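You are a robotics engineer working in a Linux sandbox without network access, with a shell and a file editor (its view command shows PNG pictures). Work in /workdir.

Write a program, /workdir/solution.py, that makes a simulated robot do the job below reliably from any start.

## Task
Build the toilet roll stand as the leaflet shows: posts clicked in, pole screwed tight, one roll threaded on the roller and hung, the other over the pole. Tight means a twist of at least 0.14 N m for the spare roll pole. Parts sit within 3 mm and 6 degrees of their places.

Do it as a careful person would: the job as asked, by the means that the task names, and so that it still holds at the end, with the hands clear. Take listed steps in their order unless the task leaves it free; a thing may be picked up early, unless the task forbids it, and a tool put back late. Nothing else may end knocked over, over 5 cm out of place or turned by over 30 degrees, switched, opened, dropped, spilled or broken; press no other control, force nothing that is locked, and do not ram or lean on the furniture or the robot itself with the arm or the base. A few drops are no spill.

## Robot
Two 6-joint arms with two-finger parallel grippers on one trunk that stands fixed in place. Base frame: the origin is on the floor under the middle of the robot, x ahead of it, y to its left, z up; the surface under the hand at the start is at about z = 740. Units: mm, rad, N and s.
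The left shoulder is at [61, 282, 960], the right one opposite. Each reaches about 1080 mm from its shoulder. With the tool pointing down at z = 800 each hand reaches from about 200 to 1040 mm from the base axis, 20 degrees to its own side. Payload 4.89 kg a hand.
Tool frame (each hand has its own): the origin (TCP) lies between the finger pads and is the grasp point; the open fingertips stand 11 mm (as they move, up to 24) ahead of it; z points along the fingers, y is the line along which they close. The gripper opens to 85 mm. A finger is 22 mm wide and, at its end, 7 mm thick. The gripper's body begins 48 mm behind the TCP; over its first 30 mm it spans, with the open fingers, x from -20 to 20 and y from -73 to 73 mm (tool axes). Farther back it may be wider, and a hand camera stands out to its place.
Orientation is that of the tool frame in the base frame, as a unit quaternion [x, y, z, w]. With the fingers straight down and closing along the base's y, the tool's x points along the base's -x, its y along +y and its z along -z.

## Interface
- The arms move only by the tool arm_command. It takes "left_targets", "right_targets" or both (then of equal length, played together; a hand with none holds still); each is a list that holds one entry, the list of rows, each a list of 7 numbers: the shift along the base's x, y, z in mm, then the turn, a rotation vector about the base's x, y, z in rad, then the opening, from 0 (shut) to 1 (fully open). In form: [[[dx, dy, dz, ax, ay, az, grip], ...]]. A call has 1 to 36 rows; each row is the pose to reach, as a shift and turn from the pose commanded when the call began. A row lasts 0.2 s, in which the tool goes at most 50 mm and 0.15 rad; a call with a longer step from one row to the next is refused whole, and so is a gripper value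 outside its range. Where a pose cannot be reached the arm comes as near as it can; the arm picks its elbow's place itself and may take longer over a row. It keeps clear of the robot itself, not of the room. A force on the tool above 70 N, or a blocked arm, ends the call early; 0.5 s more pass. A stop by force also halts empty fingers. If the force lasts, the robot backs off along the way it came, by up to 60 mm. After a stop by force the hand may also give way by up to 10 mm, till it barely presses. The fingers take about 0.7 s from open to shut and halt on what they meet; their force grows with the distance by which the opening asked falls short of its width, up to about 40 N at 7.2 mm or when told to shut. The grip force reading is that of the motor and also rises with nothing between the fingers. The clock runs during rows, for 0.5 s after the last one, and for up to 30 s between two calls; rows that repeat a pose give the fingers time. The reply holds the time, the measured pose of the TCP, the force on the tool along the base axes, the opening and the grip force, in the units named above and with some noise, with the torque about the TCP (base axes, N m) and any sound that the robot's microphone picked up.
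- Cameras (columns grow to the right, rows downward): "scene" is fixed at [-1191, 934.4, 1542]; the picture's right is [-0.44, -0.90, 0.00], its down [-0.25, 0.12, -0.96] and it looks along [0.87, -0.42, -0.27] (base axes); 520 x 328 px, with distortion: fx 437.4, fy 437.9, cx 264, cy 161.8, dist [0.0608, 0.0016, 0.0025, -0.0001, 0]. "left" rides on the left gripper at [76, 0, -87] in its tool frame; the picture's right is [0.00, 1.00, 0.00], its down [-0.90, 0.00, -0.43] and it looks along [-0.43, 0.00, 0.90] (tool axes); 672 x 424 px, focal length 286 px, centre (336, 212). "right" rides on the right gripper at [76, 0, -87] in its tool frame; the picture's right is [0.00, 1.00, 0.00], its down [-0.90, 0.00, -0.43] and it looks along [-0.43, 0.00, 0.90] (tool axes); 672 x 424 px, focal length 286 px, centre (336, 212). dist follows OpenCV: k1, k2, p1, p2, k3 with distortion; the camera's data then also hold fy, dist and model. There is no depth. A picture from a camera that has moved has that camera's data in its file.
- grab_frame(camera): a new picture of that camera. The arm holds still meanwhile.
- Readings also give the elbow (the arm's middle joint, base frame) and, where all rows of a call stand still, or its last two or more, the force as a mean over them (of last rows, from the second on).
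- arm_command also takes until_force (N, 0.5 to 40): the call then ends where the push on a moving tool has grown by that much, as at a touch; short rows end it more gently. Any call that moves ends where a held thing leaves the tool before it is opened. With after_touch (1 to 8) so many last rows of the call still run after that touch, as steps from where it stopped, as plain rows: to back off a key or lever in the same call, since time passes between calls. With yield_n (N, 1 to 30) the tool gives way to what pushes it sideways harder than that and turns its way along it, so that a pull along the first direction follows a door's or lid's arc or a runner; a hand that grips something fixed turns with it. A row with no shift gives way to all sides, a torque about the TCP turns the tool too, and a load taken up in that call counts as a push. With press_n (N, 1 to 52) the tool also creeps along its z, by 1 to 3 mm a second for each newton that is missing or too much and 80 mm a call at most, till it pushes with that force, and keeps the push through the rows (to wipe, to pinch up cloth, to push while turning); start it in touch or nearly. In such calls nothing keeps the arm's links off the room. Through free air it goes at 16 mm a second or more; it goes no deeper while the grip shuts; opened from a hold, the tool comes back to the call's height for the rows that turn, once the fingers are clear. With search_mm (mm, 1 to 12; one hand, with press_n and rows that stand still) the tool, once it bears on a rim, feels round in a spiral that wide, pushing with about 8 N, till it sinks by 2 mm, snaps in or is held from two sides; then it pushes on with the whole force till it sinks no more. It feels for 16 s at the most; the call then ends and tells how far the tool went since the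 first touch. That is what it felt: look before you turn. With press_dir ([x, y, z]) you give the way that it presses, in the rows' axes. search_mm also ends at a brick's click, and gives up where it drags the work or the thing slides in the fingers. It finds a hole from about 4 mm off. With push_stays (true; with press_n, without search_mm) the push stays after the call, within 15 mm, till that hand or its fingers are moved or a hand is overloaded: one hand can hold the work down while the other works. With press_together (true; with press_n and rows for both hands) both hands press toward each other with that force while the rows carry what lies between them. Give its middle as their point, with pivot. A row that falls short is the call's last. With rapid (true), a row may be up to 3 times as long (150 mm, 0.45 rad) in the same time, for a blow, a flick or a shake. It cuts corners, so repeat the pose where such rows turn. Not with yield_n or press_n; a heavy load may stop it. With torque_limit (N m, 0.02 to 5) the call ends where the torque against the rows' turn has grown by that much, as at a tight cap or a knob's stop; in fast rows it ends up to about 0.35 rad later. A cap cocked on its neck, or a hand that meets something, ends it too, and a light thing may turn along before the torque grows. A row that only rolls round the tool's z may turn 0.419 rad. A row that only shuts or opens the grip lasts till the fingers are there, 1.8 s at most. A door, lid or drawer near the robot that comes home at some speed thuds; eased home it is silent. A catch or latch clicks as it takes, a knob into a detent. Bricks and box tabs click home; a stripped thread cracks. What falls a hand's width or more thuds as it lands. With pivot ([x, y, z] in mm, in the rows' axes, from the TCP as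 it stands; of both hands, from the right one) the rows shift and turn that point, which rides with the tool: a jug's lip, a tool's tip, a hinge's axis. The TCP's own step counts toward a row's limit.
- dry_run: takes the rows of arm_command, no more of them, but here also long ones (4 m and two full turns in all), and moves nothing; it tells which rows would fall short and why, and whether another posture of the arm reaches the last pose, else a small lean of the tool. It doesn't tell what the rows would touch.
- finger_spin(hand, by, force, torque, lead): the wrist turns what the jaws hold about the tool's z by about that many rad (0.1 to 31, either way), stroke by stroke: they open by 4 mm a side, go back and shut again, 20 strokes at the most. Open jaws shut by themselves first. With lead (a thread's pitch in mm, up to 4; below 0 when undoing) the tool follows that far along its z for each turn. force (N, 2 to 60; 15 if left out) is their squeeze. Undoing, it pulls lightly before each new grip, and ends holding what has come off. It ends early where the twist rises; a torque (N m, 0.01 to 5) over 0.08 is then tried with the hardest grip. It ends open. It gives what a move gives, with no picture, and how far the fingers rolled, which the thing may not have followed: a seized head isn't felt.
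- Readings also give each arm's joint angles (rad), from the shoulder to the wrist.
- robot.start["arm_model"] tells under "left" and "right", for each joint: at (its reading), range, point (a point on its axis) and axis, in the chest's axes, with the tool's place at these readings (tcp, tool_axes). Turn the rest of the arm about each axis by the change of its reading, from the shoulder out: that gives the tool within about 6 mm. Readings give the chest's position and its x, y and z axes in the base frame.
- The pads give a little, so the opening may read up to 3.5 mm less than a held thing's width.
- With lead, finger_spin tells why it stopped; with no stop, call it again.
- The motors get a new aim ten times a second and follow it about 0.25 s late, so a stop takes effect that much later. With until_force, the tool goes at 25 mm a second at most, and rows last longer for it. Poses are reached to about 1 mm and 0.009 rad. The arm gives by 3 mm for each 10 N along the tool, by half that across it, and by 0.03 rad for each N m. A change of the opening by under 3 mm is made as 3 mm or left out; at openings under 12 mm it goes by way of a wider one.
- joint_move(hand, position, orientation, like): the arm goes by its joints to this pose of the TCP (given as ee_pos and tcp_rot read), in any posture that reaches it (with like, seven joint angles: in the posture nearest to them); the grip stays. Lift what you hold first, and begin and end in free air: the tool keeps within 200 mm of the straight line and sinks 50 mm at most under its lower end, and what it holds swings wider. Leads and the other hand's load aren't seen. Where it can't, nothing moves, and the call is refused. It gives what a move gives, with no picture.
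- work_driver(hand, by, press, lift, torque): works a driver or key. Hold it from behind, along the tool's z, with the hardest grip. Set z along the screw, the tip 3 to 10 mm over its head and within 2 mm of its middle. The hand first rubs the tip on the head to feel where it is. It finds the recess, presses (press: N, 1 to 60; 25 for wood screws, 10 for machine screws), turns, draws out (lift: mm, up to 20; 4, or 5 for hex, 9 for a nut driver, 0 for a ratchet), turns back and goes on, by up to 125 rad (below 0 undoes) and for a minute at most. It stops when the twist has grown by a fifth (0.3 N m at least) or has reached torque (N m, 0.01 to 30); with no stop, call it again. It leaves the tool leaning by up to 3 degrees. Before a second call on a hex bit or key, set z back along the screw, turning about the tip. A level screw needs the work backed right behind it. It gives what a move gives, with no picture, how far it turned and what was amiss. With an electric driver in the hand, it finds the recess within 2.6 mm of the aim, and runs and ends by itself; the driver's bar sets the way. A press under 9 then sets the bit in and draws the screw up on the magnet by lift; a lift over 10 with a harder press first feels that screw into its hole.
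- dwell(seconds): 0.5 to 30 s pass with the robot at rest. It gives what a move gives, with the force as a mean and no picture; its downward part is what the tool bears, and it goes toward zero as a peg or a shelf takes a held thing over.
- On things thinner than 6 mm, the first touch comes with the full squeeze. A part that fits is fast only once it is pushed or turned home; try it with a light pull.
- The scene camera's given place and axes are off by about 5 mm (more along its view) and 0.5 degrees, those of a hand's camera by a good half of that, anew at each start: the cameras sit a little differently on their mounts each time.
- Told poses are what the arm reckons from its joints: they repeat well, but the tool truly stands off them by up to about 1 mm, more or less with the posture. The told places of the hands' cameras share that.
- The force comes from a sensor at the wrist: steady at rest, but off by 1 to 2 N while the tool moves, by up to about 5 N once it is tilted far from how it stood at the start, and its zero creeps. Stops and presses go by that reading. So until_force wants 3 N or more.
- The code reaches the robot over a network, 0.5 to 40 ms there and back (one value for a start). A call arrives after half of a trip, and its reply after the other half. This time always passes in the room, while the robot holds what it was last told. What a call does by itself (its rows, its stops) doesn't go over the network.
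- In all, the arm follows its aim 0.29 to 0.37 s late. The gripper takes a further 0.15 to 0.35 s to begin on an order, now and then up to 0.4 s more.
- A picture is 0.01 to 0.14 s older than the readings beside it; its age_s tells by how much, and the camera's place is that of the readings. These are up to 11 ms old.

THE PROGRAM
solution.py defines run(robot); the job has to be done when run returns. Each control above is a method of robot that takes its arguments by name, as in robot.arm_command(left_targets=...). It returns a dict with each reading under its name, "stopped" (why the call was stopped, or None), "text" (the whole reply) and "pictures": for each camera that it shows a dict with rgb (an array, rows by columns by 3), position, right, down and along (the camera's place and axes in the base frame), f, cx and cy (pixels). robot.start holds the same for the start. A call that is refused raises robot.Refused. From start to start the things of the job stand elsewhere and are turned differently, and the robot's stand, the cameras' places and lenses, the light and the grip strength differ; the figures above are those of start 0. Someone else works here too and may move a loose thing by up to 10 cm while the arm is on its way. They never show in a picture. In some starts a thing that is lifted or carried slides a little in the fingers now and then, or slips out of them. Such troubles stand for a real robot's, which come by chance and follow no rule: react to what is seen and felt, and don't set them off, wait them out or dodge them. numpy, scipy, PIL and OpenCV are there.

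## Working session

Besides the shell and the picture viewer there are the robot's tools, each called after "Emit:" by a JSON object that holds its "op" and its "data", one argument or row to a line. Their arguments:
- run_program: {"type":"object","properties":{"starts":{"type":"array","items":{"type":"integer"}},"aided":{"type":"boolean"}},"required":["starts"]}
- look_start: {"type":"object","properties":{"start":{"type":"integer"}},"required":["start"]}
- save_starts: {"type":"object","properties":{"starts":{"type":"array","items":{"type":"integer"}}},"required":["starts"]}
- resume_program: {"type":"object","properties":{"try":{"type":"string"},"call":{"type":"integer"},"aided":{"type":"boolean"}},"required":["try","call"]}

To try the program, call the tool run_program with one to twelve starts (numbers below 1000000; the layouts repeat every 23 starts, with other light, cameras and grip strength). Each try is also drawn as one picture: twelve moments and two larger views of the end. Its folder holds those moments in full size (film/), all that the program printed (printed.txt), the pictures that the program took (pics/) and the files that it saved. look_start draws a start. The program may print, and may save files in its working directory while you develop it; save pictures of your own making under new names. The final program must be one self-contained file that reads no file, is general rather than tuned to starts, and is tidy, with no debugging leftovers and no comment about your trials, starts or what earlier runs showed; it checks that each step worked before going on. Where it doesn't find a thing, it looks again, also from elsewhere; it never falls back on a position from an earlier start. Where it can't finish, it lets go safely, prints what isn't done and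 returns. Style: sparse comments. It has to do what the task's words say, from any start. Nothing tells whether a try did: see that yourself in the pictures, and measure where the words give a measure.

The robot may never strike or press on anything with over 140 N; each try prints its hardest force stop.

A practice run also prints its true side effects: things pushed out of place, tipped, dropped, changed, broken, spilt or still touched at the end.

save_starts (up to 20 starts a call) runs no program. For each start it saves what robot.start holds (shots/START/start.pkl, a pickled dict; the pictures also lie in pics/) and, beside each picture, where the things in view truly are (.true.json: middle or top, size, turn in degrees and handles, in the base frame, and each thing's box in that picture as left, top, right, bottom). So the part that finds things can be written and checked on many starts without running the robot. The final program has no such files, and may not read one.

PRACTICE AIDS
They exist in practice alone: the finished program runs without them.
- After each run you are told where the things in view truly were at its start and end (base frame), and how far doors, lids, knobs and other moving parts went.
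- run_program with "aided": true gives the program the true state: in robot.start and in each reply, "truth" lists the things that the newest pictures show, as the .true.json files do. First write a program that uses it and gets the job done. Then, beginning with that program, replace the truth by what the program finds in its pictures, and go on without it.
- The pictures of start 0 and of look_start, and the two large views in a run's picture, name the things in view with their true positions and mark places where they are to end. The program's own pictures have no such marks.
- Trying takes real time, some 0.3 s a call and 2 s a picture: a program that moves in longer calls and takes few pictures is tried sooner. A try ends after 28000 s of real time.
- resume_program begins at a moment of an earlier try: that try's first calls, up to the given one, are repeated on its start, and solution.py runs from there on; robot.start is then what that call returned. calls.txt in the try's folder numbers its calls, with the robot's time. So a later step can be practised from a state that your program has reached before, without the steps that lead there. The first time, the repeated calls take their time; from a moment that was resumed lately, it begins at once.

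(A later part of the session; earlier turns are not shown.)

```bash
cd /workdir; cat tools/show.py; cat tools/ba.py; cat tools/ov.py; python3 tools/ov.py; ls runs runs/012*
```

```text
import sys, pickle, cv2, numpy as np
# show.py out scale cols flip files...
out, sc, cols, flip = sys.argv[1], float(sys.argv[2]), int(sys.argv[3]), int(sys.argv[4])
ims=[]
for f in sys.argv[5:]:
    crop=None
    if ':' in f:
        f,c=f.split(':'); crop=list(map(int,c.split(',')))
    im = pickle.load(open(f,'rb'))['rgb'][:,:,::-1].copy() if f.endswith('pkl') else cv2.imread(f)
    if crop: im=im[crop[1]:crop[3],crop[0]:crop[2]]
    if flip: im=im[::-1,::-1].copy()
    im=cv2.resize(im,None,fx=sc,fy=sc,interpolation=cv2.INTER_CUBIC)
    cv2.putText(im,f.split('/')[-1][:-4],(4,14),0,0.45,(0,255,255),1)
    ims.append(im)
h=max(i.shape[0] for i in ims); w=max(i.shape[1] for i in ims)
ims=[cv2.copyMakeBorder(i,0,h-i.shape[0],0,w-i.shape[1],cv2.BORDER_CONSTANT) for i in ims]
while len(ims)%cols: ims.append(np.zeros_like(ims[0]))
cv2.imwrite(out,np.vstack([np.hstack(ims[i:i+cols]) for i in range(0,len(ims),cols)]))
import pickle, glob, sys, numpy as np, cv2
from scipy.spatial.transform import Rotation as Rot
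from scipy.optimize import least_squares
np.set_printoptions(precision=3,suppress=True,linewidth=150)
def load(f):
    p=pickle.load(open(f,'rb')); p['C']=np.array(p['position'],float); p['M']=np.array([p['right'],p['down'],p['along']],float).T
    u,_,vt=np.linalg.svd(p['M']); p['M']=u@vt
    return p
def cam(p,x): return p['C']+p['M']@x[:3], p['M']@Rot.from_rotvec(x[3:6]).as_matrix(), p['f']*(1+(x[6] if len(x)>6 else 0))
def rays(p,x,uv):
    C,M,f=cam(p,x); d=np.c_[(uv[:,0]-p['cx'])/f,(uv[:,1]-p['cy'])/f,np.ones(len(uv))]@M.T
    return C,d
def proj(p,x,P):
    C,M,f=cam(p,x); q=(np.asarray(P,float)-C)@M
    return np.stack([p['cx']+f*q[...,0]/q[...,2],p['cy']+f*q[...,1]/q[...,2]],-1)
def ortho(p,x,c,z,half=120,res=0.5,yaw=0):
    g=np.arange(-half,half,res); X,Y=np.meshgrid(g,-g)
    cs,sn=np.cos(yaw),np.sin(yaw)
    uv=proj(p,x,np.stack([c[0]+cs*X-sn*Y,c[1]+sn*X+cs*Y,X*0+z],-1)).astype(np.float32)
    return cv2.remap(p['rgb'],uv[...,0],uv[...,1],cv2.INTER_CUBIC),uv
def calib(ps,nf=7):
    sift=cv2.SIFT_create(contrastThreshold=0.006); F=[]
    for p in ps:
        C,d=rays(p,np.zeros(6),np.array([[336.,200]])); c=C+d[0]*(750-C[2])/d[0,2]
        im,uv=ortho(p,np.zeros(6),c,750,250,0.7)
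        m=((uv[...,0]>3)&(uv[...,0]<668)&(uv[...,1]>3)&(uv[...,1]<400)&((uv[...,1]<245)|(abs(uv[...,0]-336)<85))).astype(np.uint8)
        k,de=sift.detectAndCompute(cv2.cvtColor(im,cv2.COLOR_RGB2GRAY),cv2.erode(m,np.ones((15,15))))
        xy=np.array([q.pt for q in k],np.float32)-0.25
        pu=cv2.remap(uv,xy[:,0:1],xy[:,1:2],cv2.INTER_LINEAR)[:,0].astype(float)
        C,d=rays(p,np.zeros(6),pu); F.append((pu,de,(C+d*((750-C[2])/d[:,2:3]))))
    pairs=[]
    for i in range(len(ps)):
        for j in range(i):
            ms=[m for m,n in cv2.BFMatcher().knnMatch(F[i][1],F[j][1],k=2) if m.distance<0.7*n.distance and np.linalg.norm(F[i][2][m.queryIdx]-F[j][2][m.trainIdx])<15]
            if len(ms)>4: pairs.append((i,j,F[i][0][[m.queryIdx for m in ms]],F[j][0][[m.trainIdx for m in ms]]))
    def res(x,full=False):
        o=[];zs=[]
        for i,j,a,b in pairs:
            C1,d1=rays(ps[i],x[:nf],a); C2,d2=rays(ps[j],x[:nf],b)
            e=[((C1+d1*((z-C1[2])/d1[:,2:3]))-(C2+d2*((z-C2[2])/d2[:,2:3])))[:,:2] for z in (x[7],x[8])]
            k=np.linalg.norm(e[0],axis=1)<np.linalg.norm(e[1],axis=1)
            o.append(np.where(k[:,None],e[0],e[1]).ravel())
        return np.concatenate(o)
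    x=np.r_[np.zeros(7),740,760]
    for s in (3,1,0.3):
        r=least_squares(res,x,loss='cauchy',f_scale=s,x_scale=[1,1,1,.005,.005,.005,.005,1,1]); x=r.x
    print(len(pairs),len(r.fun),np.median(abs(r.fun)),x[:3],np.degrees(x[3:6]),x[6:])
    return x[:nf]
if __name__=='__main__':
    d='runs/005_start9/'
    out={}
    for h,pats in (('left',['post','ros','pole','rack']),('right',['sock','stud','roller','rest','roll?.'])):
        ps=[load(f) for f in sorted(set(sum([glob.glob(d+p+'*pkl') for p in pats],[])))]
        calib(ps,7); out[h]=calib(ps,6)
    pickle.dump(out,open('v/cal9.pkl','wb'))
import pickle, json, numpy as np, cv2, glob
for k in range(23):
    s=pickle.load(open(f'shots/{k}/start.pkl','rb'))
    th={}
    for c in ['scene','left','right']:
        for t in json.load(open(f'shots/{k}/pics/000_{c}.true.json'))['things']:
            th[(t['name'],tuple(t['centre']))]=t
    print('---',k, s['left_ee_pos'], s['right_ee_pos'], s['chest position'], s['pictures']['scene']['position'], [ (c,s['pictures'][c]['f'],s['pictures'][c]['rgb'].shape, 'dist' in s['pictures'][c]) for c in ['scene','left','right']])
    for key in sorted(th):
        t=th[key]; print('   ',t['name'],t['centre'],t['size'],t['yaw'],t['tilt'],t['foot_top_z'])
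--- 0 [544.2, 287.9, 1095.6] [601.7, -237.6, 1036.7] [-0.1, -0.1, 960.0] [-1191.    934.4  1542. ] [('scene', 437.4, (328, 520, 3), True), ('left', 286.5, (424, 672, 3), False), ('right', 286.5, (424, 672, 3), False)]
    cradle post [965.0, 223.0, 751.0] [30.0, 30.0, 102.0] -100.0 96 [731.0, 772.0]
    cradle post [978.0, 366.0, 751.0] [30.0, 30.0, 102.0] -133.0 96 [731.0, 772.0]
    fresh toilet roll [898.0, -418.0, 791.0] [110.0, 110.0, 102.0] 166.0 0 [740.0, 842.0]
    fresh toilet roll [904.0, -606.0, 791.0] [110.0, 110.0, 102.0] -78.0 0 [740.0, 842.0]
    post rosette [647.0, 145.0, 748.0] [54.0, 54.0, 16.0] 154.0 0 [740.0, 756.0]
    post rosette [774.0, 226.0, 748.0] [54.0, 54.0, 16.0] -152.0 0 [740.0, 756.0]
    spare roll pole [880.0, 160.0, 837.0] [27.0, 27.0, 154.0] -90.0 0 [760.0, 914.0]
    stand base [823.0, 8.0, 759.0] [350.0, 140.0, 38.0] -177.0 0 [740.0, 778.0]
    stand roller [709.0, -207.0, 751.0] [152.0, 23.0, 23.0] -62.0 0 [740.0, 763.0]
--- 1 [619.4, 274.9, 1097.6] [632.1, -265.1, 1046.8] [-0.1, -0.0, 960.0] [-1.5000e+00 -5.5000e+00  1.5081e+03] [('scene', 200.0, (328, 520, 3), True), ('left', 286.5, (424, 672, 3), False), ('right', 286.5, (424, 672, 3), False)]
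    cradle post [625.0, 193.0, 751.0] [30.0, 30.0, 102.0] -134.0 96 [731.0, 772.0]
    cradle post [752.0, 240.0, 751.0] [30.0, 30.0, 102.0] 27.0 96 [731.0, 772.0]
    fresh toilet roll [793.0, -278.0, 791.0] [110.0, 110.0, 102.0] 114.0 0 [740.0, 842.0]
    fresh toilet roll [949.0, -448.0, 791.0] [110.0, 110.0, 102.0] 158.0 0 [740.0, 842.0]
    post rosette [940.0, 76.0, 748.0] [54.0, 54.0, 16.0] -96.0 0 [740.0, 756.0]
    post rosette [999.0, 240.0, 748.0] [54.0, 54.0, 16.0] -139.0 0 [740.0, 756.0]
    spare roll pole [880.0, 260.0, 837.0] [27.0, 27.0, 154.0] -90.0 0 [760.0, 914.0]
    stand base [787.0, -6.0, 759.0] [350.0, 140.0, 38.0] -88.0 0 [740.0, 778.0]
    stand roller [658.0, -130.0, 751.0] [152.0, 23.0, 23.0] 83.0 0 [740.0, 763.0]
--- 2 [539.9, 152.2, 1080.0] [696.5, -351.7, 1010.2] [-0.0, 0.1, 960.0] [ -74.3  800.3 1403. ] [('scene', 437.4, (328, 520, 3), True), ('left', 286.5, (424, 672, 3), False), ('right', 286.5, (424, 672, 3), False)]
    cradle post [643.0, 125.0, 751.0] [30.0, 30.0, 102.0] 133.0 96 [731.0, 772.0]
    cradle post [771.0, 156.0, 751.0] [30.0, 30.0, 102.0] -10.0 96 [731.0, 772.0]
    fresh toilet roll [628.0, -132.0, 791.0] [110.0, 110.0, 102.0] -40.0 0 [740.0, 842.0]
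    fresh toilet roll [901.0, -421.0, 791.0] [110.0, 110.0, 102.0] 113.0 0 [740.0, 842.0]
    post rosette [940.0, -23.0, 748.0] [54.0, 54.0, 16.0] -102.0 0 [740.0, 756.0]
    post rosette [1019.0, 44.0, 748.0] [54.0, 54.0, 16.0] 82.0 0 [740.0, 756.0]
    spare roll pole [880.0, 110.0, 837.0] [27.0, 27.0, 154.0] -90.0 0 [760.0, 914.0]
    stand base [790.0, -150.0, 759.0] [350.0, 140.0, 38.0] -90.0 0 [740.0, 778.0]
    stand roller [779.0, -580.0, 751.0] [152.0, 23.0, 23.0] -132.0 0 [740.0, 763.0]
--- 3 [541.4, 314.6, 1083.5] [531.8, -177.6, 1075.6] [0.1, -0.1, 960.0] [-392.7  973.9 1462.7] [('scene', 437.4, (328, 520, 3), True), ('left', 286.5, (424, 672, 3), False), ('right', 286.5, (424, 672, 3), False)]
    cradle post [626.0, 315.0, 751.0] [30.0, 30.0, 102.0] 160.0 96 [731.0, 772.0]
    cradle post [791.0, 283.0, 751.0] [30.0, 30.0, 102.0] -80.0 96 [731.0, 772.0]
    fresh toilet roll [865.0, -251.0, 791.0] [110.0, 110.0, 102.0] -12.0 0 [740.0, 842.0]
    fresh toilet roll [957.0, -444.0, 791.0] [110.0, 110.0, 102.0] 128.0 0 [740.0, 842.0]
    post rosette [831.0, 464.0, 748.0] [54.0, 54.0, 16.0] -129.0 0 [740.0, 756.0]
    post rosette [980.0, 256.0, 748.0] [54.0, 54.0, 16.0] 57.0 0 [740.0, 756.0]
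    spare roll pole [880.0, 260.0, 837.0] [27.0, 27.0, 154.0] -90.0 0 [760.0, 914.0]
    stand base [806.0, 28.0, 759.0] [350.0, 140.0, 38.0] 141.0 0 [740.0, 778.0]
    stand roller [707.0, -281.0, 756.0] [152.0, 23.0, 23.0] -30.0 170 [737.0, 776.0]
--- 4 [679.6, 422.6, 1022.2] [580.5, -131.4, 1044.0] [0.2, 0.1, 959.8] [-8.0000e-01  3.0000e+00  1.5091e+03] [('scene', 225.9, (328, 520, 3), True), ('left', 286.5, (424, 672, 3), False), ('right', 286.5, (424, 672, 3), False)]
    cradle post [756.0, 280.0, 751.0] [30.0, 30.0, 102.0] -26.0 96 [731.0, 772.0]
    cradle post [947.0, 58.0, 751.0] [30.0, 30.0, 102.0] 60.0 96 [731.0, 772.0]
    fresh toilet roll [795.0, -277.0, 791.0] [110.0, 110.0, 102.0] -85.0 0 [740.0, 842.0]
    fresh toilet roll [954.0, -124.0, 791.0] [110.0, 110.0, 102.0] 4.0 0 [740.0, 842.0]
    post rosette [646.0, 208.0, 748.0] [54.0, 54.0, 16.0] 73.0 0 [740.0, 756.0]
    post rosette [751.0, 375.0, 748.0] [54.0, 54.0, 16.0] -115.0 0 [740.0, 756.0]
    spare roll pole [880.0, 260.0, 837.0] [27.0, 27.0, 154.0] -90.0 0 [760.0, 914.0]
    stand base [790.0, 0.0, 759.0] [350.0, 140.0, 38.0] -90.0 0 [740.0, 778.0]
    stand roller [645.0, -97.0, 751.0] [152.0, 23.0, 23.0] 116.0 0 [740.0, 763.0]
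--- 5 [696.6, 341.5, 1038.4] [622.2, -237.2, 1076.3] [0.1, -0.2, 960.1] [-915.  1040.3 1536.4] [('scene', 437.4, (328, 520, 3), True), ('left', 286.5, (424, 672, 3), False), ('right', 286.5, (424, 672, 3), False)]
    cradle post [745.0, 190.0, 751.0] [30.0, 30.0, 102.0] -90.0 96 [731.0, 772.0]
    cradle post [1054.0, 309.0, 751.0] [30.0, 30.0, 102.0] 91.0 96 [731.0, 772.0]
    fresh toilet roll [812.0, -248.0, 791.0] [110.0, 110.0, 102.0] 81.0 0 [740.0, 842.0]
    fresh toilet roll [914.0, -404.0, 791.0] [110.0, 110.0, 102.0] -33.0 0 [740.0, 842.0]
    post rosette [761.0, 303.0, 748.0] [54.0, 54.0, 16.0] 178.0 0 [740.0, 756.0]
    post rosette [967.0, 235.0, 748.0] [54.0, 54.0, 16.0] 91.0 0 [740.0, 756.0]
    spare roll pole [880.0, 260.0, 837.0] [27.0, 27.0, 154.0] -90.0 0 [760.0, 914.0]
    stand base [797.0, -8.0, 759.0] [350.0, 140.0, 38.0] 164.0 0 [740.0, 778.0]
    stand roller [609.0, -266.0, 751.0] [152.0, 23.0, 23.0] 98.0 0 [740.0, 763.0]
--- 6 [650.1, 372.2, 1006.9] [695.6, -297.8, 1006.1] [0.0, 0.1, 959.9] [ -86.1  729.5 2304.4] [('scene', 437.4, (328, 520, 3), True), ('left', 286.5, (424, 672, 3), False), ('right', 286.5, (424, 672, 3), False)]
    cradle post [740.0, 99.0, 751.0] [30.0, 30.0, 102.0] -152.0 96 [731.0, 772.0]
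    cradle post [772.0, -22.0, 751.0] [30.0, 30.0, 102.0] -134.0 96 [731.0, 772.0]
    fresh toilet roll [721.0, -169.0, 791.0] [110.0, 110.0, 102.0] -105.0 0 [740.0, 842.0]
    fresh toilet roll [848.0, -443.0, 791.0] [110.0, 110.0, 102.0] -125.0 0 [740.0, 842.0]
    post rosette [725.0, 230.0, 748.0] [54.0, 54.0, 16.0] -119.0 0 [740.0, 756.0]
    post rosette [951.0, 298.0, 748.0] [54.0, 54.0, 16.0] -103.0 0 [740.0, 756.0]
    spare roll pole [880.0, 160.0, 837.0] [27.0, 27.0, 154.0] -90.0 0 [760.0, 914.0]
    stand base [928.0, -107.0, 759.0] [350.0, 140.0, 38.0] -96.0 0 [740.0, 778.0]
    stand roller [602.0, -407.0, 751.0] [152.0, 23.0, 23.0] -77.0 0 [740.0, 763.0]
--- 7 [518.9, 310.7, 1059.3] [540.1, -149.8, 1018.2] [0.0, -0.1, 959.9] [ 136.5 1927.3 1821.3] [('scene', 437.4, (328, 520, 3), True), ('left', 286.5, (424, 672, 3), False), ('right', 286.5, (424, 672, 3), False)]
    cradle post [705.0, 224.0, 751.0] [30.0, 30.0, 102.0] -57.0 96 [731.0, 772.0]
    cradle post [1067.0, 284.0, 751.0] [30.0, 30.0, 102.0] -92.0 96 [731.0, 772.0]
    fresh toilet roll [754.0, -368.0, 791.0] [110.0, 110.0, 102.0] 90.0 0 [740.0, 842.0]
    fresh toilet roll [889.0, -274.0, 791.0] [110.0, 110.0, 102.0] -96.0 0 [740.0, 842.0]
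    post rosette [615.0, 69.0, 748.0] [54.0, 54.0, 16.0] 137.0 0 [740.0, 756.0]
    post rosette [782.0, 327.0, 748.0] [54.0, 54.0, 16.0] 99.0 0 [740.0, 756.0]
    spare roll pole [880.0, 160.0, 837.0] [27.0, 27.0, 154.0] -90.0 0 [760.0, 914.0]
    stand base [788.0, -62.0, 759.0] [350.0, 140.0, 38.0] 0.0 0 [740.0, 778.0]
    stand roller [681.0, -189.0, 751.0] [152.0, 23.0, 23.0] 4.0 0 [740.0, 763.0]
--- 8 [644.3, 427.5, 1036.8] [562.5, -196.3, 1034.3] [0.0, 0.1, 960.0] [-1403.5  2054.4  1975.4] [('scene', 437.4, (328, 520, 3), True), ('left', 286.5, (424, 672, 3), False), ('right', 286.5, (424, 672, 3), False)]
    cradle post [723.0, 418.0, 751.0] [30.0, 30.0, 102.0] -166.0 96 [731.0, 772.0]
    cradle post [958.0, 306.0, 751.0] [30.0, 30.0, 102.0] -176.0 96 [731.0, 772.0]
    fresh toilet roll [838.0, -463.0, 791.0] [110.0, 110.0, 102.0] 147.0 0 [740.0, 842.0]
    fresh toilet roll [955.0, -177.0, 791.0] [110.0, 110.0, 102.0] 162.0 0 [740.0, 842.0]
    post rosette [713.0, 309.0, 748.0] [54.0, 54.0, 16.0] 95.0 0 [740.0, 756.0]
    post rosette [903.0, -16.0, 748.0] [54.0, 54.0, 16.0] 108.0 0 [740.0, 756.0]
    spare roll pole [880.0, 260.0, 837.0] [27.0, 27.0, 154.0] -90.0 0 [760.0, 914.0]
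    stand base [754.0, -16.0, 759.0] [350.0, 140.0, 38.0] -90.0 0 [740.0, 778.0]
    stand roller [810.0, -318.0, 751.0] [152.0, 23.0, 23.0] 154.0 0 [740.0, 763.0]
--- 9 [523.9, 200.0, 1015.2] [665.6, -350.4, 1067.6] [-0.0, -0.1, 959.9] [  -2.8  -14.2 1507.5] [('scene', 201.5, (328, 520, 3), True), ('left', 286.5, (424, 672, 3), False), ('right', 286.5, (424, 672, 3), False)]
    cradle post [631.0, -24.0, 751.0] [30.0, 30.0, 102.0] 54.0 96 [731.0, 772.0]
    cradle post [854.0, 233.0, 751.0] [30.0, 30.0, 102.0] -110.0 96 [731.0, 772.0]
    fresh toilet roll [876.0, -524.0, 791.0] [110.0, 110.0, 102.0] 156.0 0 [740.0, 842.0]
    fresh toilet roll [945.0, -237.0, 791.0] [110.0, 110.0, 102.0] -76.0 0 [740.0, 842.0]
    post rosette [655.0, 183.0, 748.0] [54.0, 54.0, 16.0] 91.0 0 [740.0, 756.0]
    post rosette [968.0, 5.0, 748.0] [54.0, 54.0, 16.0] -30.0 0 [740.0, 756.0]
    spare roll pole [880.0, 60.0, 837.0] [27.0, 27.0, 154.0] -90.0 0 [760.0, 914.0]
    stand base [783.0, -187.0, 759.0] [350.0, 140.0, 38.0] -87.0 0 [740.0, 778.0]
    stand roller [741.0, -535.0, 751.0] [152.0, 23.0, 23.0] 71.0 0 [740.0, 763.0]
--- 10 [525.9, 194.0, 1056.7] [574.9, -329.3, 1047.9] [0.2, -0.2, 960.0] [ 485.1  880.1 1290.9] [('scene', 335.0, (328, 520, 3), True), ('left', 286.5, (424, 672, 3), False), ('right', 286.5, (424, 672, 3), False)]
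    cradle post [634.0, 259.0, 751.0] [30.0, 30.0, 102.0] 81.0 96 [731.0, 772.0]
    cradle post [956.0, -46.0, 751.0] [30.0, 30.0, 102.0] -119.0 96 [731.0, 772.0]
    fresh toilet roll [719.0, -489.0, 791.0] [110.0, 110.0, 102.0] 167.0 0 [740.0, 842.0]
    fresh toilet roll [881.0, -448.0, 791.0] [110.0, 110.0, 102.0] 58.0 0 [740.0, 842.0]
    post rosette [712.0, 205.0, 748.0] [54.0, 54.0, 16.0] -54.0 0 [740.0, 756.0]
    post rosette [759.0, 465.0, 748.0] [54.0, 54.0, 16.0] 36.0 0 [740.0, 756.0]
    spare roll pole [880.0, 210.0, 837.0] [27.0, 27.0, 154.0] -90.0 0 [760.0, 914.0]
    stand base [740.0, -40.0, 759.0] [350.0, 140.0, 38.0] 70.0 0 [740.0, 778.0]
    stand roller [957.0, -264.0, 751.0] [152.0, 23.0, 23.0] -85.0 0 [740.0, 763.0]
--- 11 [569.6, 207.0, 1051.5] [516.9, -215.0, 1096.6] [0.0, 0.0, 960.1] [ 643.8  532.2 1809.4] [('scene', 400.3, (328, 520, 3), True), ('left', 286.5, (424, 672, 3), False), ('right', 286.5, (424, 672, 3), False)]
    cradle post [816.0, 11.0, 751.0] [30.0, 30.0, 102.0] 84.0 96 [731.0, 772.0]
    cradle post [925.0, 52.0, 751.0] [30.0, 30.0, 102.0] 18.0 96 [731.0, 772.0]
    fresh toilet roll [774.0, -394.0, 791.0] [110.0, 110.0, 102.0] -70.0 0 [740.0, 842.0]
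    fresh toilet roll [882.0, -207.0, 791.0] [110.0, 110.0, 102.0] -67.0 0 [740.0, 842.0]
    post rosette [632.0, 155.0, 748.0] [54.0, 54.0, 16.0] 51.0 0 [740.0, 756.0]
    post rosette [768.0, 219.0, 748.0] [54.0, 54.0, 16.0] 180.0 0 [740.0, 756.0]
    spare roll pole [880.0, 110.0, 837.0] [27.0, 27.0, 154.0] -90.0 0 [760.0, 914.0]
    stand base [675.0, -95.0, 759.0] [350.0, 140.0, 38.0] -98.0 0 [740.0, 778.0]
    stand roller [749.0, -625.0, 751.0] [152.0, 23.0, 23.0] 69.0 0 [740.0, 763.0]
--- 12 [574.3, 236.2, 1091.9] [643.3, -334.1, 1042.0] [-0.0, -0.0, 960.0] [  19.4  586.1 1308.1] [('scene', 437.4, (328, 520, 3), True), ('left', 286.5, (424, 672, 3), False), ('right', 286.5, (424, 672, 3), False)]
    cradle post [709.0, 38.0, 751.0] [30.0, 30.0, 102.0] -48.0 96 [731.0, 772.0]
    cradle post [748.0, 298.0, 751.0] [30.0, 30.0, 102.0] 173.0 96 [731.0, 772.0]
    fresh toilet roll [760.0, -330.0, 791.0] [110.0, 110.0, 102.0] -114.0 0 [740.0, 842.0]
    fresh toilet roll [938.0, -374.0, 791.0] [110.0, 110.0, 102.0] -147.0 0 [740.0, 842.0]
    post rosette [640.0, 239.0, 748.0] [54.0, 54.0, 16.0] -50.0 0 [740.0, 756.0]
    post rosette [850.0, 143.0, 748.0] [54.0, 54.0, 16.0] 180.0 0 [740.0, 756.0]
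    spare roll pole [880.0, 260.0, 837.0] [27.0, 27.0, 154.0] -90.0 0 [760.0, 914.0]
    stand base [834.0, -138.0, 759.0] [350.0, 140.0, 38.0] -8.0 0 [740.0, 778.0]
    stand roller [615.0, -328.0, 751.0] [152.0, 23.0, 23.0] 123.0 0 [740.0, 763.0]
--- 13 [613.2, 304.5, 1013.0] [660.4, -226.5, 1005.1] [-0.3, -0.1, 960.1] [ 2.0000e-01 -2.8000e+00  1.5111e+03] [('scene', 206.5, (328, 520, 3), True), ('left', 286.5, (424, 672, 3), False), ('right', 286.5, (424, 672, 3), False)]
    cradle post [840.0, -61.0, 751.0] [30.0, 30.0, 102.0] 70.0 96 [731.0, 772.0]
    cradle post [1044.0, 204.0, 751.0] [30.0, 30.0, 102.0] -110.0 96 [731.0, 772.0]
    fresh toilet roll [891.0, -268.0, 791.0] [110.0, 110.0, 102.0] -119.0 0 [740.0, 842.0]
    fresh toilet roll [986.0, -541.0, 791.0] [110.0, 110.0, 102.0] 172.0 0 [740.0, 842.0]
    post rosette [686.0, 362.0, 748.0] [54.0, 54.0, 16.0] 134.0 0 [740.0, 756.0]
    post rosette [794.0, 213.0, 748.0] [54.0, 54.0, 16.0] 4.0 0 [740.0, 756.0]
    spare roll pole [880.0, 160.0, 837.0] [27.0, 27.0, 154.0] -90.0 0 [760.0, 914.0]
    stand base [708.0, -56.0, 759.0] [350.0, 140.0, 38.0] 92.0 0 [740.0, 778.0]
    stand roller [735.0, -386.0, 751.0] [152.0, 23.0, 23.0] -71.0 0 [740.0, 763.0]
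--- 14 [618.7, 355.0, 1062.2] [527.9, -188.5, 1094.7] [0.0, 0.1, 960.0] [-1110.9    19.1  1703.6] [('scene', 437.4, (328, 520, 3), True), ('left', 286.5, (424, 672, 3), False), ('right', 286.5, (424, 672, 3), False)]
    cradle post [761.0, 317.0, 751.0] [30.0, 30.0, 102.0] -45.0 96 [731.0, 772.0]
    cradle post [819.0, 125.0, 751.0] [30.0, 30.0, 102.0] 150.0 96 [731.0, 772.0]
    fresh toilet roll [874.0, -378.0, 791.0] [110.0, 110.0, 102.0] -79.0 0 [740.0, 842.0]
    fresh toilet roll [1128.0, -450.0, 791.0] [110.0, 110.0, 102.0] 152.0 0 [740.0, 842.0]
    post rosette [861.0, 273.0, 748.0] [54.0, 54.0, 16.0] -119.0 0 [740.0, 756.0]
    post rosette [892.0, 404.0, 748.0] [54.0, 54.0, 16.0] -89.0 0 [740.0, 756.0]
    spare roll pole [980.0, 160.0, 837.0] [27.0, 27.0, 154.0] -90.0 0 [760.0, 914.0]
    stand base [897.0, -114.0, 759.0] [350.0, 140.0, 38.0] -90.0 0 [740.0, 778.0]
    stand roller [771.0, -217.0, 751.0] [152.0, 23.0, 23.0] -107.0 0 [740.0, 763.0]
--- 15 [653.6, 398.6, 1079.6] [588.5, -250.6, 1054.4] [-0.1, 0.1, 960.0] [  99.9  442.6 2266.5] [('scene', 437.4, (328, 520, 3), True), ('left', 286.5, (424, 672, 3), False), ('right', 286.5, (424, 672, 3), False)]
    cradle post [655.0, 119.0, 751.0] [30.0, 30.0, 102.0] -11.0 96 [731.0, 772.0]
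    cradle post [680.0, 300.0, 751.0] [30.0, 30.0, 102.0] 1.0 96 [731.0, 772.0]
    fresh toilet roll [886.0, -206.0, 791.0] [110.0, 110.0, 102.0] -70.0 0 [740.0, 842.0]
    fresh toilet roll [1019.0, -368.0, 791.0] [110.0, 110.0, 102.0] 75.0 0 [740.0, 842.0]
    post rosette [794.0, 255.0, 748.0] [54.0, 54.0, 16.0] -121.0 0 [740.0, 756.0]
    post rosette [1003.0, 235.0, 748.0] [54.0, 54.0, 16.0] -131.0 0 [740.0, 756.0]
    spare roll pole [880.0, 160.0, 837.0] [27.0, 27.0, 154.0] -90.0 0 [760.0, 914.0]
    stand base [774.0, -27.0, 759.0] [350.0, 140.0, 38.0] 1.0 0 [740.0, 778.0]
    stand roller [696.0, -229.0, 751.0] [152.0, 23.0, 23.0] 88.0 0 [740.0, 763.0]
--- 16 [576.5, 171.0, 1100.9] [549.8, -226.5, 1021.4] [0.2, -0.1, 960.0] [  36.1 1846.3 1988.9] [('scene', 437.4, (328, 520, 3), True), ('left', 286.5, (424, 672, 3), False), ('right', 286.5, (424, 672, 3), False)]
    cradle post [753.0, 245.0, 751.0] [30.0, 30.0, 102.0] 85.0 96 [731.0, 772.0]
    cradle post [767.0, 354.0, 751.0] [30.0, 30.0, 102.0] -173.0 96 [731.0, 772.0]
    fresh toilet roll [886.0, -549.0, 791.0] [110.0, 110.0, 102.0] -84.0 0 [740.0, 842.0]
    fresh toilet roll [936.0, -404.0, 791.0] [110.0, 110.0, 102.0] 94.0 0 [740.0, 842.0]
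    post rosette [642.0, 147.0, 748.0] [54.0, 54.0, 16.0] 77.0 0 [740.0, 756.0]
    post rosette [646.0, 32.0, 748.0] [54.0, 54.0, 16.0] 18.0 0 [740.0, 756.0]
    spare roll pole [880.0, 160.0, 837.0] [27.0, 27.0, 154.0] -90.0 0 [760.0, 914.0]
    stand base [836.0, -116.0, 759.0] [350.0, 140.0, 38.0] -100.0 0 [740.0, 778.0]
    stand roller [655.0, -185.0, 751.0] [152.0, 23.0, 23.0] 65.0 0 [740.0, 763.0]
--- 17 [656.1, 378.2, 1069.6] [548.6, -116.8, 1025.4] [-0.1, 0.1, 959.9] [-7.0000e-01  1.0000e-01  1.5092e+03] [('scene', 190.6, (328, 520, 3), True), ('left', 286.5, (424, 672, 3), False), ('right', 286.5, (424, 672, 3), False)]
    cradle post [610.0, 147.0, 751.0] [30.0, 30.0, 102.0] 108.0 96 [731.0, 772.0]
    cradle post [721.0, 189.0, 751.0] [30.0, 30.0, 102.0] 75.0 96 [731.0, 772.0]
    fresh toilet roll [849.0, -411.0, 791.0] [110.0, 110.0, 102.0] 23.0 0 [740.0, 842.0]
    fresh toilet roll [959.0, -187.0, 791.0] [110.0, 110.0, 102.0] -14.0 0 [740.0, 842.0]
    post rosette [685.0, 359.0, 748.0] [54.0, 54.0, 16.0] -74.0 0 [740.0, 756.0]
    post rosette [793.0, 336.0, 748.0] [54.0, 54.0, 16.0] -125.0 0 [740.0, 756.0]
    spare roll pole [880.0, 260.0, 837.0] [27.0, 27.0, 154.0] -90.0 0 [760.0, 914.0]
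    stand base [843.0, 29.0, 759.0] [350.0, 140.0, 38.0] 12.0 0 [740.0, 778.0]
    stand roller [817.0, -206.0, 751.0] [152.0, 23.0, 23.0] 84.0 0 [740.0, 763.0]
--- 18 [501.2, 250.7, 1079.9] [567.4, -237.7, 1013.7] [-0.1, 0.1, 960.1] [ 388.3  525.  1890.4] [('scene', 437.4, (328, 520, 3), True), ('left', 286.5, (424, 672, 3), False), ('right', 286.5, (424, 672, 3), False)]
    cradle post [710.0, -22.0, 751.0] [30.0, 30.0, 102.0] -109.0 96 [731.0, 772.0]
    cradle post [971.0, 251.0, 751.0] [30.0, 30.0, 102.0] -112.0 96 [731.0, 772.0]
    fresh toilet roll [649.0, -263.0, 791.0] [110.0, 110.0, 102.0] -110.0 0 [740.0, 842.0]
    fresh toilet roll [919.0, -450.0, 791.0] [110.0, 110.0, 102.0] 30.0 0 [740.0, 842.0]
    post rosette [719.0, -136.0, 748.0] [54.0, 54.0, 16.0] 177.0 0 [740.0, 756.0]
    post rosette [748.0, 156.0, 748.0] [54.0, 54.0, 16.0] 106.0 0 [740.0, 756.0]
    spare roll pole [880.0, 160.0, 837.0] [27.0, 27.0, 154.0] -90.0 0 [760.0, 914.0]
    stand base [903.0, -124.0, 759.0] [350.0, 140.0, 38.0] -96.0 0 [740.0, 778.0]
    stand roller [774.0, -417.0, 752.0] [152.0, 23.0, 23.0] 100.0 81 [738.0, 765.0]
--- 19 [512.2, 226.8, 1003.2] [585.9, -225.5, 1033.4] [-0.0, -0.2, 960.2] [  -2.9  -12.9 1507. ] [('scene', 221.8, (328, 520, 3), True), ('left', 286.5, (424, 672, 3), False), ('right', 286.5, (424, 672, 3), False)]
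    cradle post [780.0, 278.0, 751.0] [30.0, 30.0, 102.0] -57.0 96 [731.0, 772.0]
    cradle post [1017.0, -19.0, 751.0] [30.0, 30.0, 102.0] 14.0 96 [731.0, 772.0]
    fresh toilet roll [857.0, -352.0, 791.0] [110.0, 110.0, 102.0] 101.0 0 [740.0, 842.0]
    fresh toilet roll [1015.0, -677.0, 791.0] [110.0, 110.0, 102.0] 2.0 0 [740.0, 842.0]
    post rosette [633.0, 211.0, 748.0] [54.0, 54.0, 16.0] 41.0 0 [740.0, 756.0]
    post rosette [778.0, -3.0, 748.0] [54.0, 54.0, 16.0] 7.0 0 [740.0, 756.0]
    spare roll pole [880.0, 60.0, 837.0] [27.0, 27.0, 154.0] -90.0 0 [760.0, 914.0]
    stand base [820.0, -167.0, 759.0] [350.0, 140.0, 38.0] 170.0 0 [740.0, 778.0]
    stand roller [809.0, -564.0, 751.0] [152.0, 23.0, 23.0] -34.0 0 [740.0, 763.0]
--- 20 [581.1, 308.6, 1014.1] [534.4, -169.4, 1058.3] [-0.1, -0.1, 960.1] [-548.2   89.4 2241.8] [('scene', 437.4, (328, 520, 3), True), ('left', 286.5, (424, 672, 3), False), ('right', 286.5, (424, 672, 3), False)]
    cradle post [703.0, 266.0, 751.0] [30.0, 30.0, 102.0] -129.0 96 [731.0, 772.0]
    cradle post [1072.0, 283.0, 751.0] [30.0, 30.0, 102.0] -95.0 96 [731.0, 772.0]
    fresh toilet roll [812.0, -259.0, 791.0] [110.0, 110.0, 102.0] -99.0 0 [740.0, 842.0]
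    fresh toilet roll [844.0, -503.0, 791.0] [110.0, 110.0, 102.0] 46.0 0 [740.0, 842.0]
    post rosette [811.0, 148.0, 748.0] [54.0, 54.0, 16.0] -14.0 0 [740.0, 756.0]
    post rosette [835.0, 280.0, 748.0] [54.0, 54.0, 16.0] 89.0 0 [740.0, 756.0]
    spare roll pole [930.0, 210.0, 837.0] [27.0, 27.0, 154.0] -90.0 0 [760.0, 914.0]
    stand base [851.0, -26.0, 759.0] [350.0, 140.0, 38.0] -163.0 0 [740.0, 778.0]
    stand roller [904.0, -276.0, 751.0] [152.0, 23.0, 23.0] -89.0 0 [740.0, 763.0]
--- 21 [531.2, 179.5, 1082.3] [599.9, -384.0, 1022.4] [0.1, -0.1, 960.1] [-198.9  597.6 2181.4] [('scene', 437.4, (328, 520, 3), True), ('left', 286.5, (424, 672, 3), False), ('right', 286.5, (424, 672, 3), False)]
    cradle post [769.0, 192.0, 751.0] [30.0, 30.0, 102.0] 103.0 96 [731.0, 772.0]
    cradle post [982.0, 92.0, 751.0] [30.0, 30.0, 102.0] -13.0 96 [731.0, 772.0]
    fresh toilet roll [803.0, -662.0, 791.0] [110.0, 110.0, 102.0] 165.0 0 [740.0, 842.0]
    fresh toilet roll [868.0, -402.0, 791.0] [110.0, 110.0, 102.0] -88.0 0 [740.0, 842.0]
    post rosette [638.0, 75.0, 748.0] [54.0, 54.0, 16.0] -126.0 0 [740.0, 756.0]
    post rosette [643.0, -81.0, 748.0] [54.0, 54.0, 16.0] 102.0 0 [740.0, 756.0]
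    spare roll pole [880.0, 110.0, 837.0] [27.0, 27.0, 154.0] -90.0 0 [760.0, 914.0]
    stand base [860.0, -142.0, 759.0] [350.0, 140.0, 38.0] 71.0 0 [740.0, 778.0]
    stand roller [629.0, -318.0, 752.0] [152.0, 23.0, 23.0] -134.0 173 [739.0, 764.0]
--- 22 [661.2, 372.1, 1054.5] [622.6, -120.0, 1008.1] [-0.1, 0.1, 959.9] [  -1.9   -1.7 1507.1] [('scene', 257.3, (328, 520, 3), True), ('left', 286.5, (424, 672, 3), False), ('right', 286.5, (424, 672, 3), False)]
    cradle post [725.0, 275.0, 751.0] [30.0, 30.0, 102.0] -9.0 96 [731.0, 772.0]
    cradle post [913.0, 112.0, 751.0] [30.0, 30.0, 102.0] 47.0 96 [731.0, 772.0]
    fresh toilet roll [925.0, -218.0, 791.0] [110.0, 110.0, 102.0] 76.0 0 [740.0, 842.0]
    fresh toilet roll [930.0, -419.0, 791.0] [110.0, 110.0, 102.0] 0.0 0 [740.0, 842.0]
    post rosette [608.0, 301.0, 748.0] [54.0, 54.0, 16.0] -111.0 0 [740.0, 756.0]
    post rosette [733.0, 402.0, 748.0] [54.0, 54.0, 16.0] 175.0 0 [740.0, 756.0]
    spare roll pole [880.0, 260.0, 837.0] [27.0, 27.0, 154.0] -90.0 0 [760.0, 914.0]
    stand base [764.0, 46.0, 759.0] [350.0, 140.0, 38.0] -92.0 0 [740.0, 778.0]
    stand roller [656.0, -280.0, 759.0] [152.0, 23.0, 23.0] -90.0 4 [747.0, 772.0]
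runs:
002_start1
004_start1
005_start9
006_start9
007_start9
008_start17
009_start17
010_start17
011_start17
012_start17

runs/012_start17:
away.pkl
calls.txt
down.pkl
down2.pkl
film
film.png
open.pkl
over.pkl
pics
printed.txt
side.pkl
solution.py
```

```bash
cd /workdir; d=runs/012_start17; python3 tools/show.py v/a.png 1 2 1 $d/over.pkl $d/down.pkl $d/down2.pkl $d/open.pkl $d/away.pkl $d/side.pkl; cat $d/printed.txt; ls $d/film; ls start0/pics
```

```text
   TRUE stand roller [753.0, -434.0, 927.0] 90.0 0
   TRUE stand roller [685.0, 9.0, 981.0] 13.0 0
over t 379.9 [629.9  -3.8 903.9] err [ 0.23 -0.31  0.  ] [ 0.09 -0.05 -0.08] F [1.4, 1.0, -0.3] T [-0.19, 0.32, -0.02] w 22.9 45.7 
   TRUE stand roller [686.0, 9.0, 886.0] 13.0 0
down t 382.6 [629.7  -3.7 889.6] err [ 0.03 -0.21 -0.3 ] [ 0.09 -0.05 -0.08] F [0.6, 0.6, -1.0] T [-0.13, 0.18, -0.01] w 22.9 44.6 
   TRUE stand roller [686.0, 9.0, 872.0] 13.0 0
toB t 385.5 [632.4  -3.2 889.3] err [-3.15 -0.83 -0.3 ] [0. 0. 0.] F [-0.3, 0.1, -0.8] T [-0.12, 0.22, -0.03] w 22.9 44.6 ["stopped in row 11 (right hand): the force on the tool changed by as much as was asked; the commanded pose now lies on the row's line, as far along as the tool got"]
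   TRUE stand roller [689.0, 10.0, 871.0] 13.0 0
toA t 389.7 [625.8  -4.9 890. ] err [1.2  0.07 0.7 ] [-0.01  0.11  0.  ] F [1.6, 1.0, 0.5] T [-0.18, 0.21, -0.05] w 22.9 44.7 ["stopped in row 16 (right hand): the force on the tool changed by as much as was asked; the commanded pose now lies on the row's line, as far along as the tool got"]
   TRUE stand roller [682.0, 8.0, 872.0] 13.0 1
mid t 391.0 [629.4  -3.1 889.9] err [-0.27  0.39  0.  ] [-0.04  0.16 -0.2 ] F [0.6, 0.2, -1.2] T [-0.08, 0.18, -0.02] w 22.9 45.0 
down t 392.3 [629.6  -4.2 887.9] err [ 0.2 -1.1 18. ] [-0.11 -0.13  0.1 ] F [1.6, -2.1, -2.9] T [-0.18, 0.21, 0.0] w 22.9 44.8 ["stopped in row 4 (right hand): the force on the tool changed by as much as was asked; the commanded pose now lies on the row's line, as far along as the tool got"]
   TRUE stand roller [685.0, 9.0, 869.0] 13.0 1
open t 393.8 [629.6  -3.2 890. ] err [0.  1.  2.1] [0. 0. 0.] F [1.2, 0.9, 0.8] T [-0.15, 0.18, -0.02] w 34.4 0.0 
   TRUE stand roller [684.0, 9.0, 850.0] 13.0 3
   TRUE fresh toilet roll [695.0, 11.0, 841.0] -77.0 90
   TRUE fresh toilet roll [959.0, -187.0, 791.0] -14.0 0
   TRUE spare roll pole [852.0, 46.0, 837.0] 103.0 0
   TRUE stand roller [684.0, 9.0, 850.0] 13.0 3
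   TRUE fresh toilet roll [695.0, 11.0, 841.0] -77.0 90
   TRUE fresh toilet roll [959.0, -187.0, 791.0] -14.0 0
   TRUE spare roll pole [852.0, 46.0, 837.0] 103.0 0
00_317s.png
01_334s.png
02_355s.png
03_371s.png
04_377s.png
05_380s.png
06_385s.png
07_390s.png
08_392s.png
09_394s.png
10_396s.png
11_399s.png
000_left.json
000_left.png
000_right.json
000_right.png
000_scene.json
000_scene.png
```

View /workdir/v/a.png

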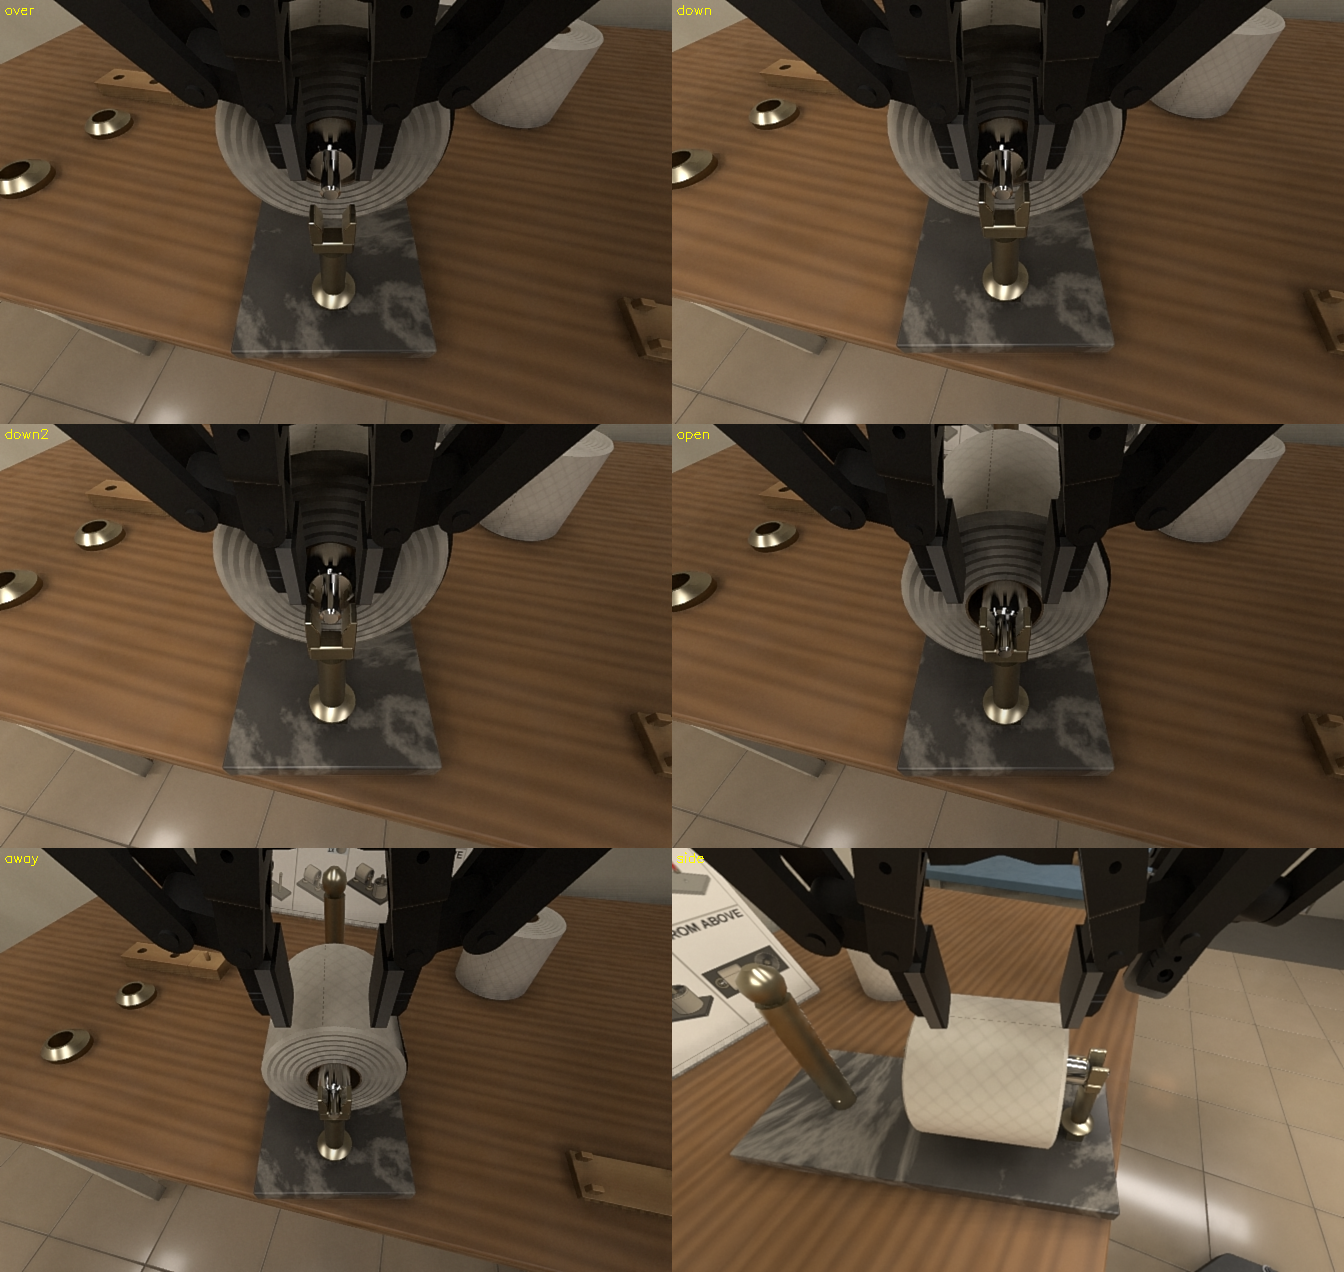

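```bash
cd /workdir; ls shots/0/pics; cat shots/0/pics/000_left.true.json | head -80; ls v | head -100; cat runs/012_start17/calls.txt | tail -30
```

```text
000_left.json
000_left.png
000_left.true.json
000_right.json
000_right.png
000_right.true.json
000_scene.json
000_scene.png
000_scene.true.json
{"time_s": 0.0, "things": [{"name": "stand base", "centre": [823.0, 8.0, 759.0], "size": [350.0, 140.0, 38.0], "yaw": -177.0, "tilt": 0, "foot_top_z": [740.0, 778.0], "box": [118, 197, 245, 353]}, {"name": "post rosette", "centre": [647.0, 145.0, 748.0], "size": [54.0, 54.0, 16.0], "yaw": 154.0, "tilt": 0, "foot_top_z": [740.0, 756.0], "box": [234, 181, 269, 214]}, {"name": "post rosette", "centre": [774.0, 226.0, 748.0], "size": [54.0, 54.0, 16.0], "yaw": -152.0, "tilt": 0, "foot_top_z": [740.0, 756.0], "box": [290, 248, 319, 275]}, {"name": "stand roller", "centre": [709.0, -207.0, 751.0], "size": [152.0, 23.0, 23.0], "yaw": -62.0, "tilt": 0, "foot_top_z": [740.0, 763.0], "box": [21, 212, 85, 252]}, {"name": "fresh toilet roll", "centre": [898.0, -418.0, 791.0], "size": [110.0, 110.0, 102.0], "yaw": 166.0, "tilt": 0, "foot_top_z": [740.0, 842.0], "box": [0, 295, 23, 342]}, {"name": "fresh toilet roll", "centre": [904.0, -606.0, 791.0], "size": [110.0, 110.0, 102.0], "yaw": -78.0, "tilt": 0, "foot_top_z": [740.0, 842.0]}, {"name": "cradle post", "centre": [965.0, 223.0, 751.0], "size": [30.0, 30.0, 102.0], "yaw": -100.0, "tilt": 96, "foot_top_z": [731.0, 772.0], "box": [283, 329, 332, 350]}, {"name": "cradle post", "centre": [978.0, 366.0, 751.0], "size": [30.0, 30.0, 102.0], "yaw": -133.0, "tilt": 96, "foot_top_z": [731.0, 772.0], "box": [355, 325, 394, 360]}, {"name": "spare roll pole", "centre": [880.0, 160.0, 837.0], "size": [27.0, 27.0, 154.0], "yaw": -90.0, "tilt": 0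, "foot_top_z": [760.0, 914.0], "box": [244, 307, 279, 392]}]}a.png
b.png
cal9.pkl
ov0.png
ov12.png
ov16.png
ov20.png
ov4.png
ov8.png
147 360.7 s dwell
148 360.7 s grab_frame
149 360.7 s grab_frame
150 371.2 s dwell
151 371.2 s grab_frame
152 372.5 s arm_command
153 377.4 s arm_command
154 377.4 s grab_frame
155 379.9 s arm_command
156 379.9 s grab_frame
157 379.9 s grab_frame
158 382.6 s arm_command
159 382.6 s grab_frame
160 382.7 s grab_frame
161 385.5 s arm_command
162 385.5 s grab_frame
163 389.7 s arm_command
164 389.7 s grab_frame
165 391.0 s arm_command
166 392.3 s arm_command
167 392.3 s grab_frame
168 392.3 s grab_frame
169 393.8 s arm_command
170 393.8 s grab_frame
171 393.8 s grab_frame
172 396.1 s arm_command
173 396.1 s grab_frame
174 396.1 s grab_frame
175 398.6 s arm_command
176 398.6 s grab_frame
```

View /workdir/runs/012_start17/film.png

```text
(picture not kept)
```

```bash
cd /workdir; ls runs/005_start9 runs/006_start9 runs/008_start17 runs/009_start17 runs/011_start17; d=runs/005_start9; python3 tools/show.py v/a.png 2 3 0 $d/post0_0.pkl:216,110,456,300 2>&1 | tail -1
```

```text
runs/005_start9:
calls.txt
film
film.png
pics
pole0.pkl
pole1.pkl
post0.pkl
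post1.pkl
post2.pkl
post3.pkl
post4.pkl
post5.pkl
post6.pkl
post7.pkl
post8.pkl
post9.pkl
printed.txt
rack0.pkl
rest0.pkl
rest1.pkl
roll0.pkl
roll1.pkl
roller0.pkl
roller1.pkl
roller2.pkl
ros0.pkl
ros1.pkl
ros2.pkl
ros3.pkl
sock1.pkl
sock2.pkl
sock3.pkl
sock4.pkl
solution.py
stud0.pkl
stud1.pkl
stud2.pkl
stud3.pkl

runs/006_start9:
calls.txt
film
film.png
fing0.pkl
fing23.pkl
fing54.pkl
fing85.pkl
pics
printed.txt
roshold.pkl
rosover.pkl
rosset.pkl
solution.py

runs/008_start17:
calls.txt
donea.pkl
doneb.pkl
film
film.png
helda.pkl
heldb.pkl
in2a.pkl
in2b.pkl
ina.pkl
inb.pkl
overa.pkl
overb.pkl
pics
prea.pkl
preb.pkl
printed.txt
shuta.pkl
shutb.pkl
solution.py
toucha.pkl
touchb.pkl

runs/009_start17:
calls.txt
end.pkl
film
film.png
over.pkl
pics
pole.pkl
pole2.pkl
printed.txt
solution.py
touch.pkl

runs/011_start17:
before.pkl
both.pkl
calls.txt
film
film.png
in.pkl
lay3.pkl
pics
printed.txt
rgrip.pkl
rheld.pkl
solution.py
FileNotFoundError: [Errno 2] No such file or directory: 'runs/005_start9/post0_0.pkl'
```

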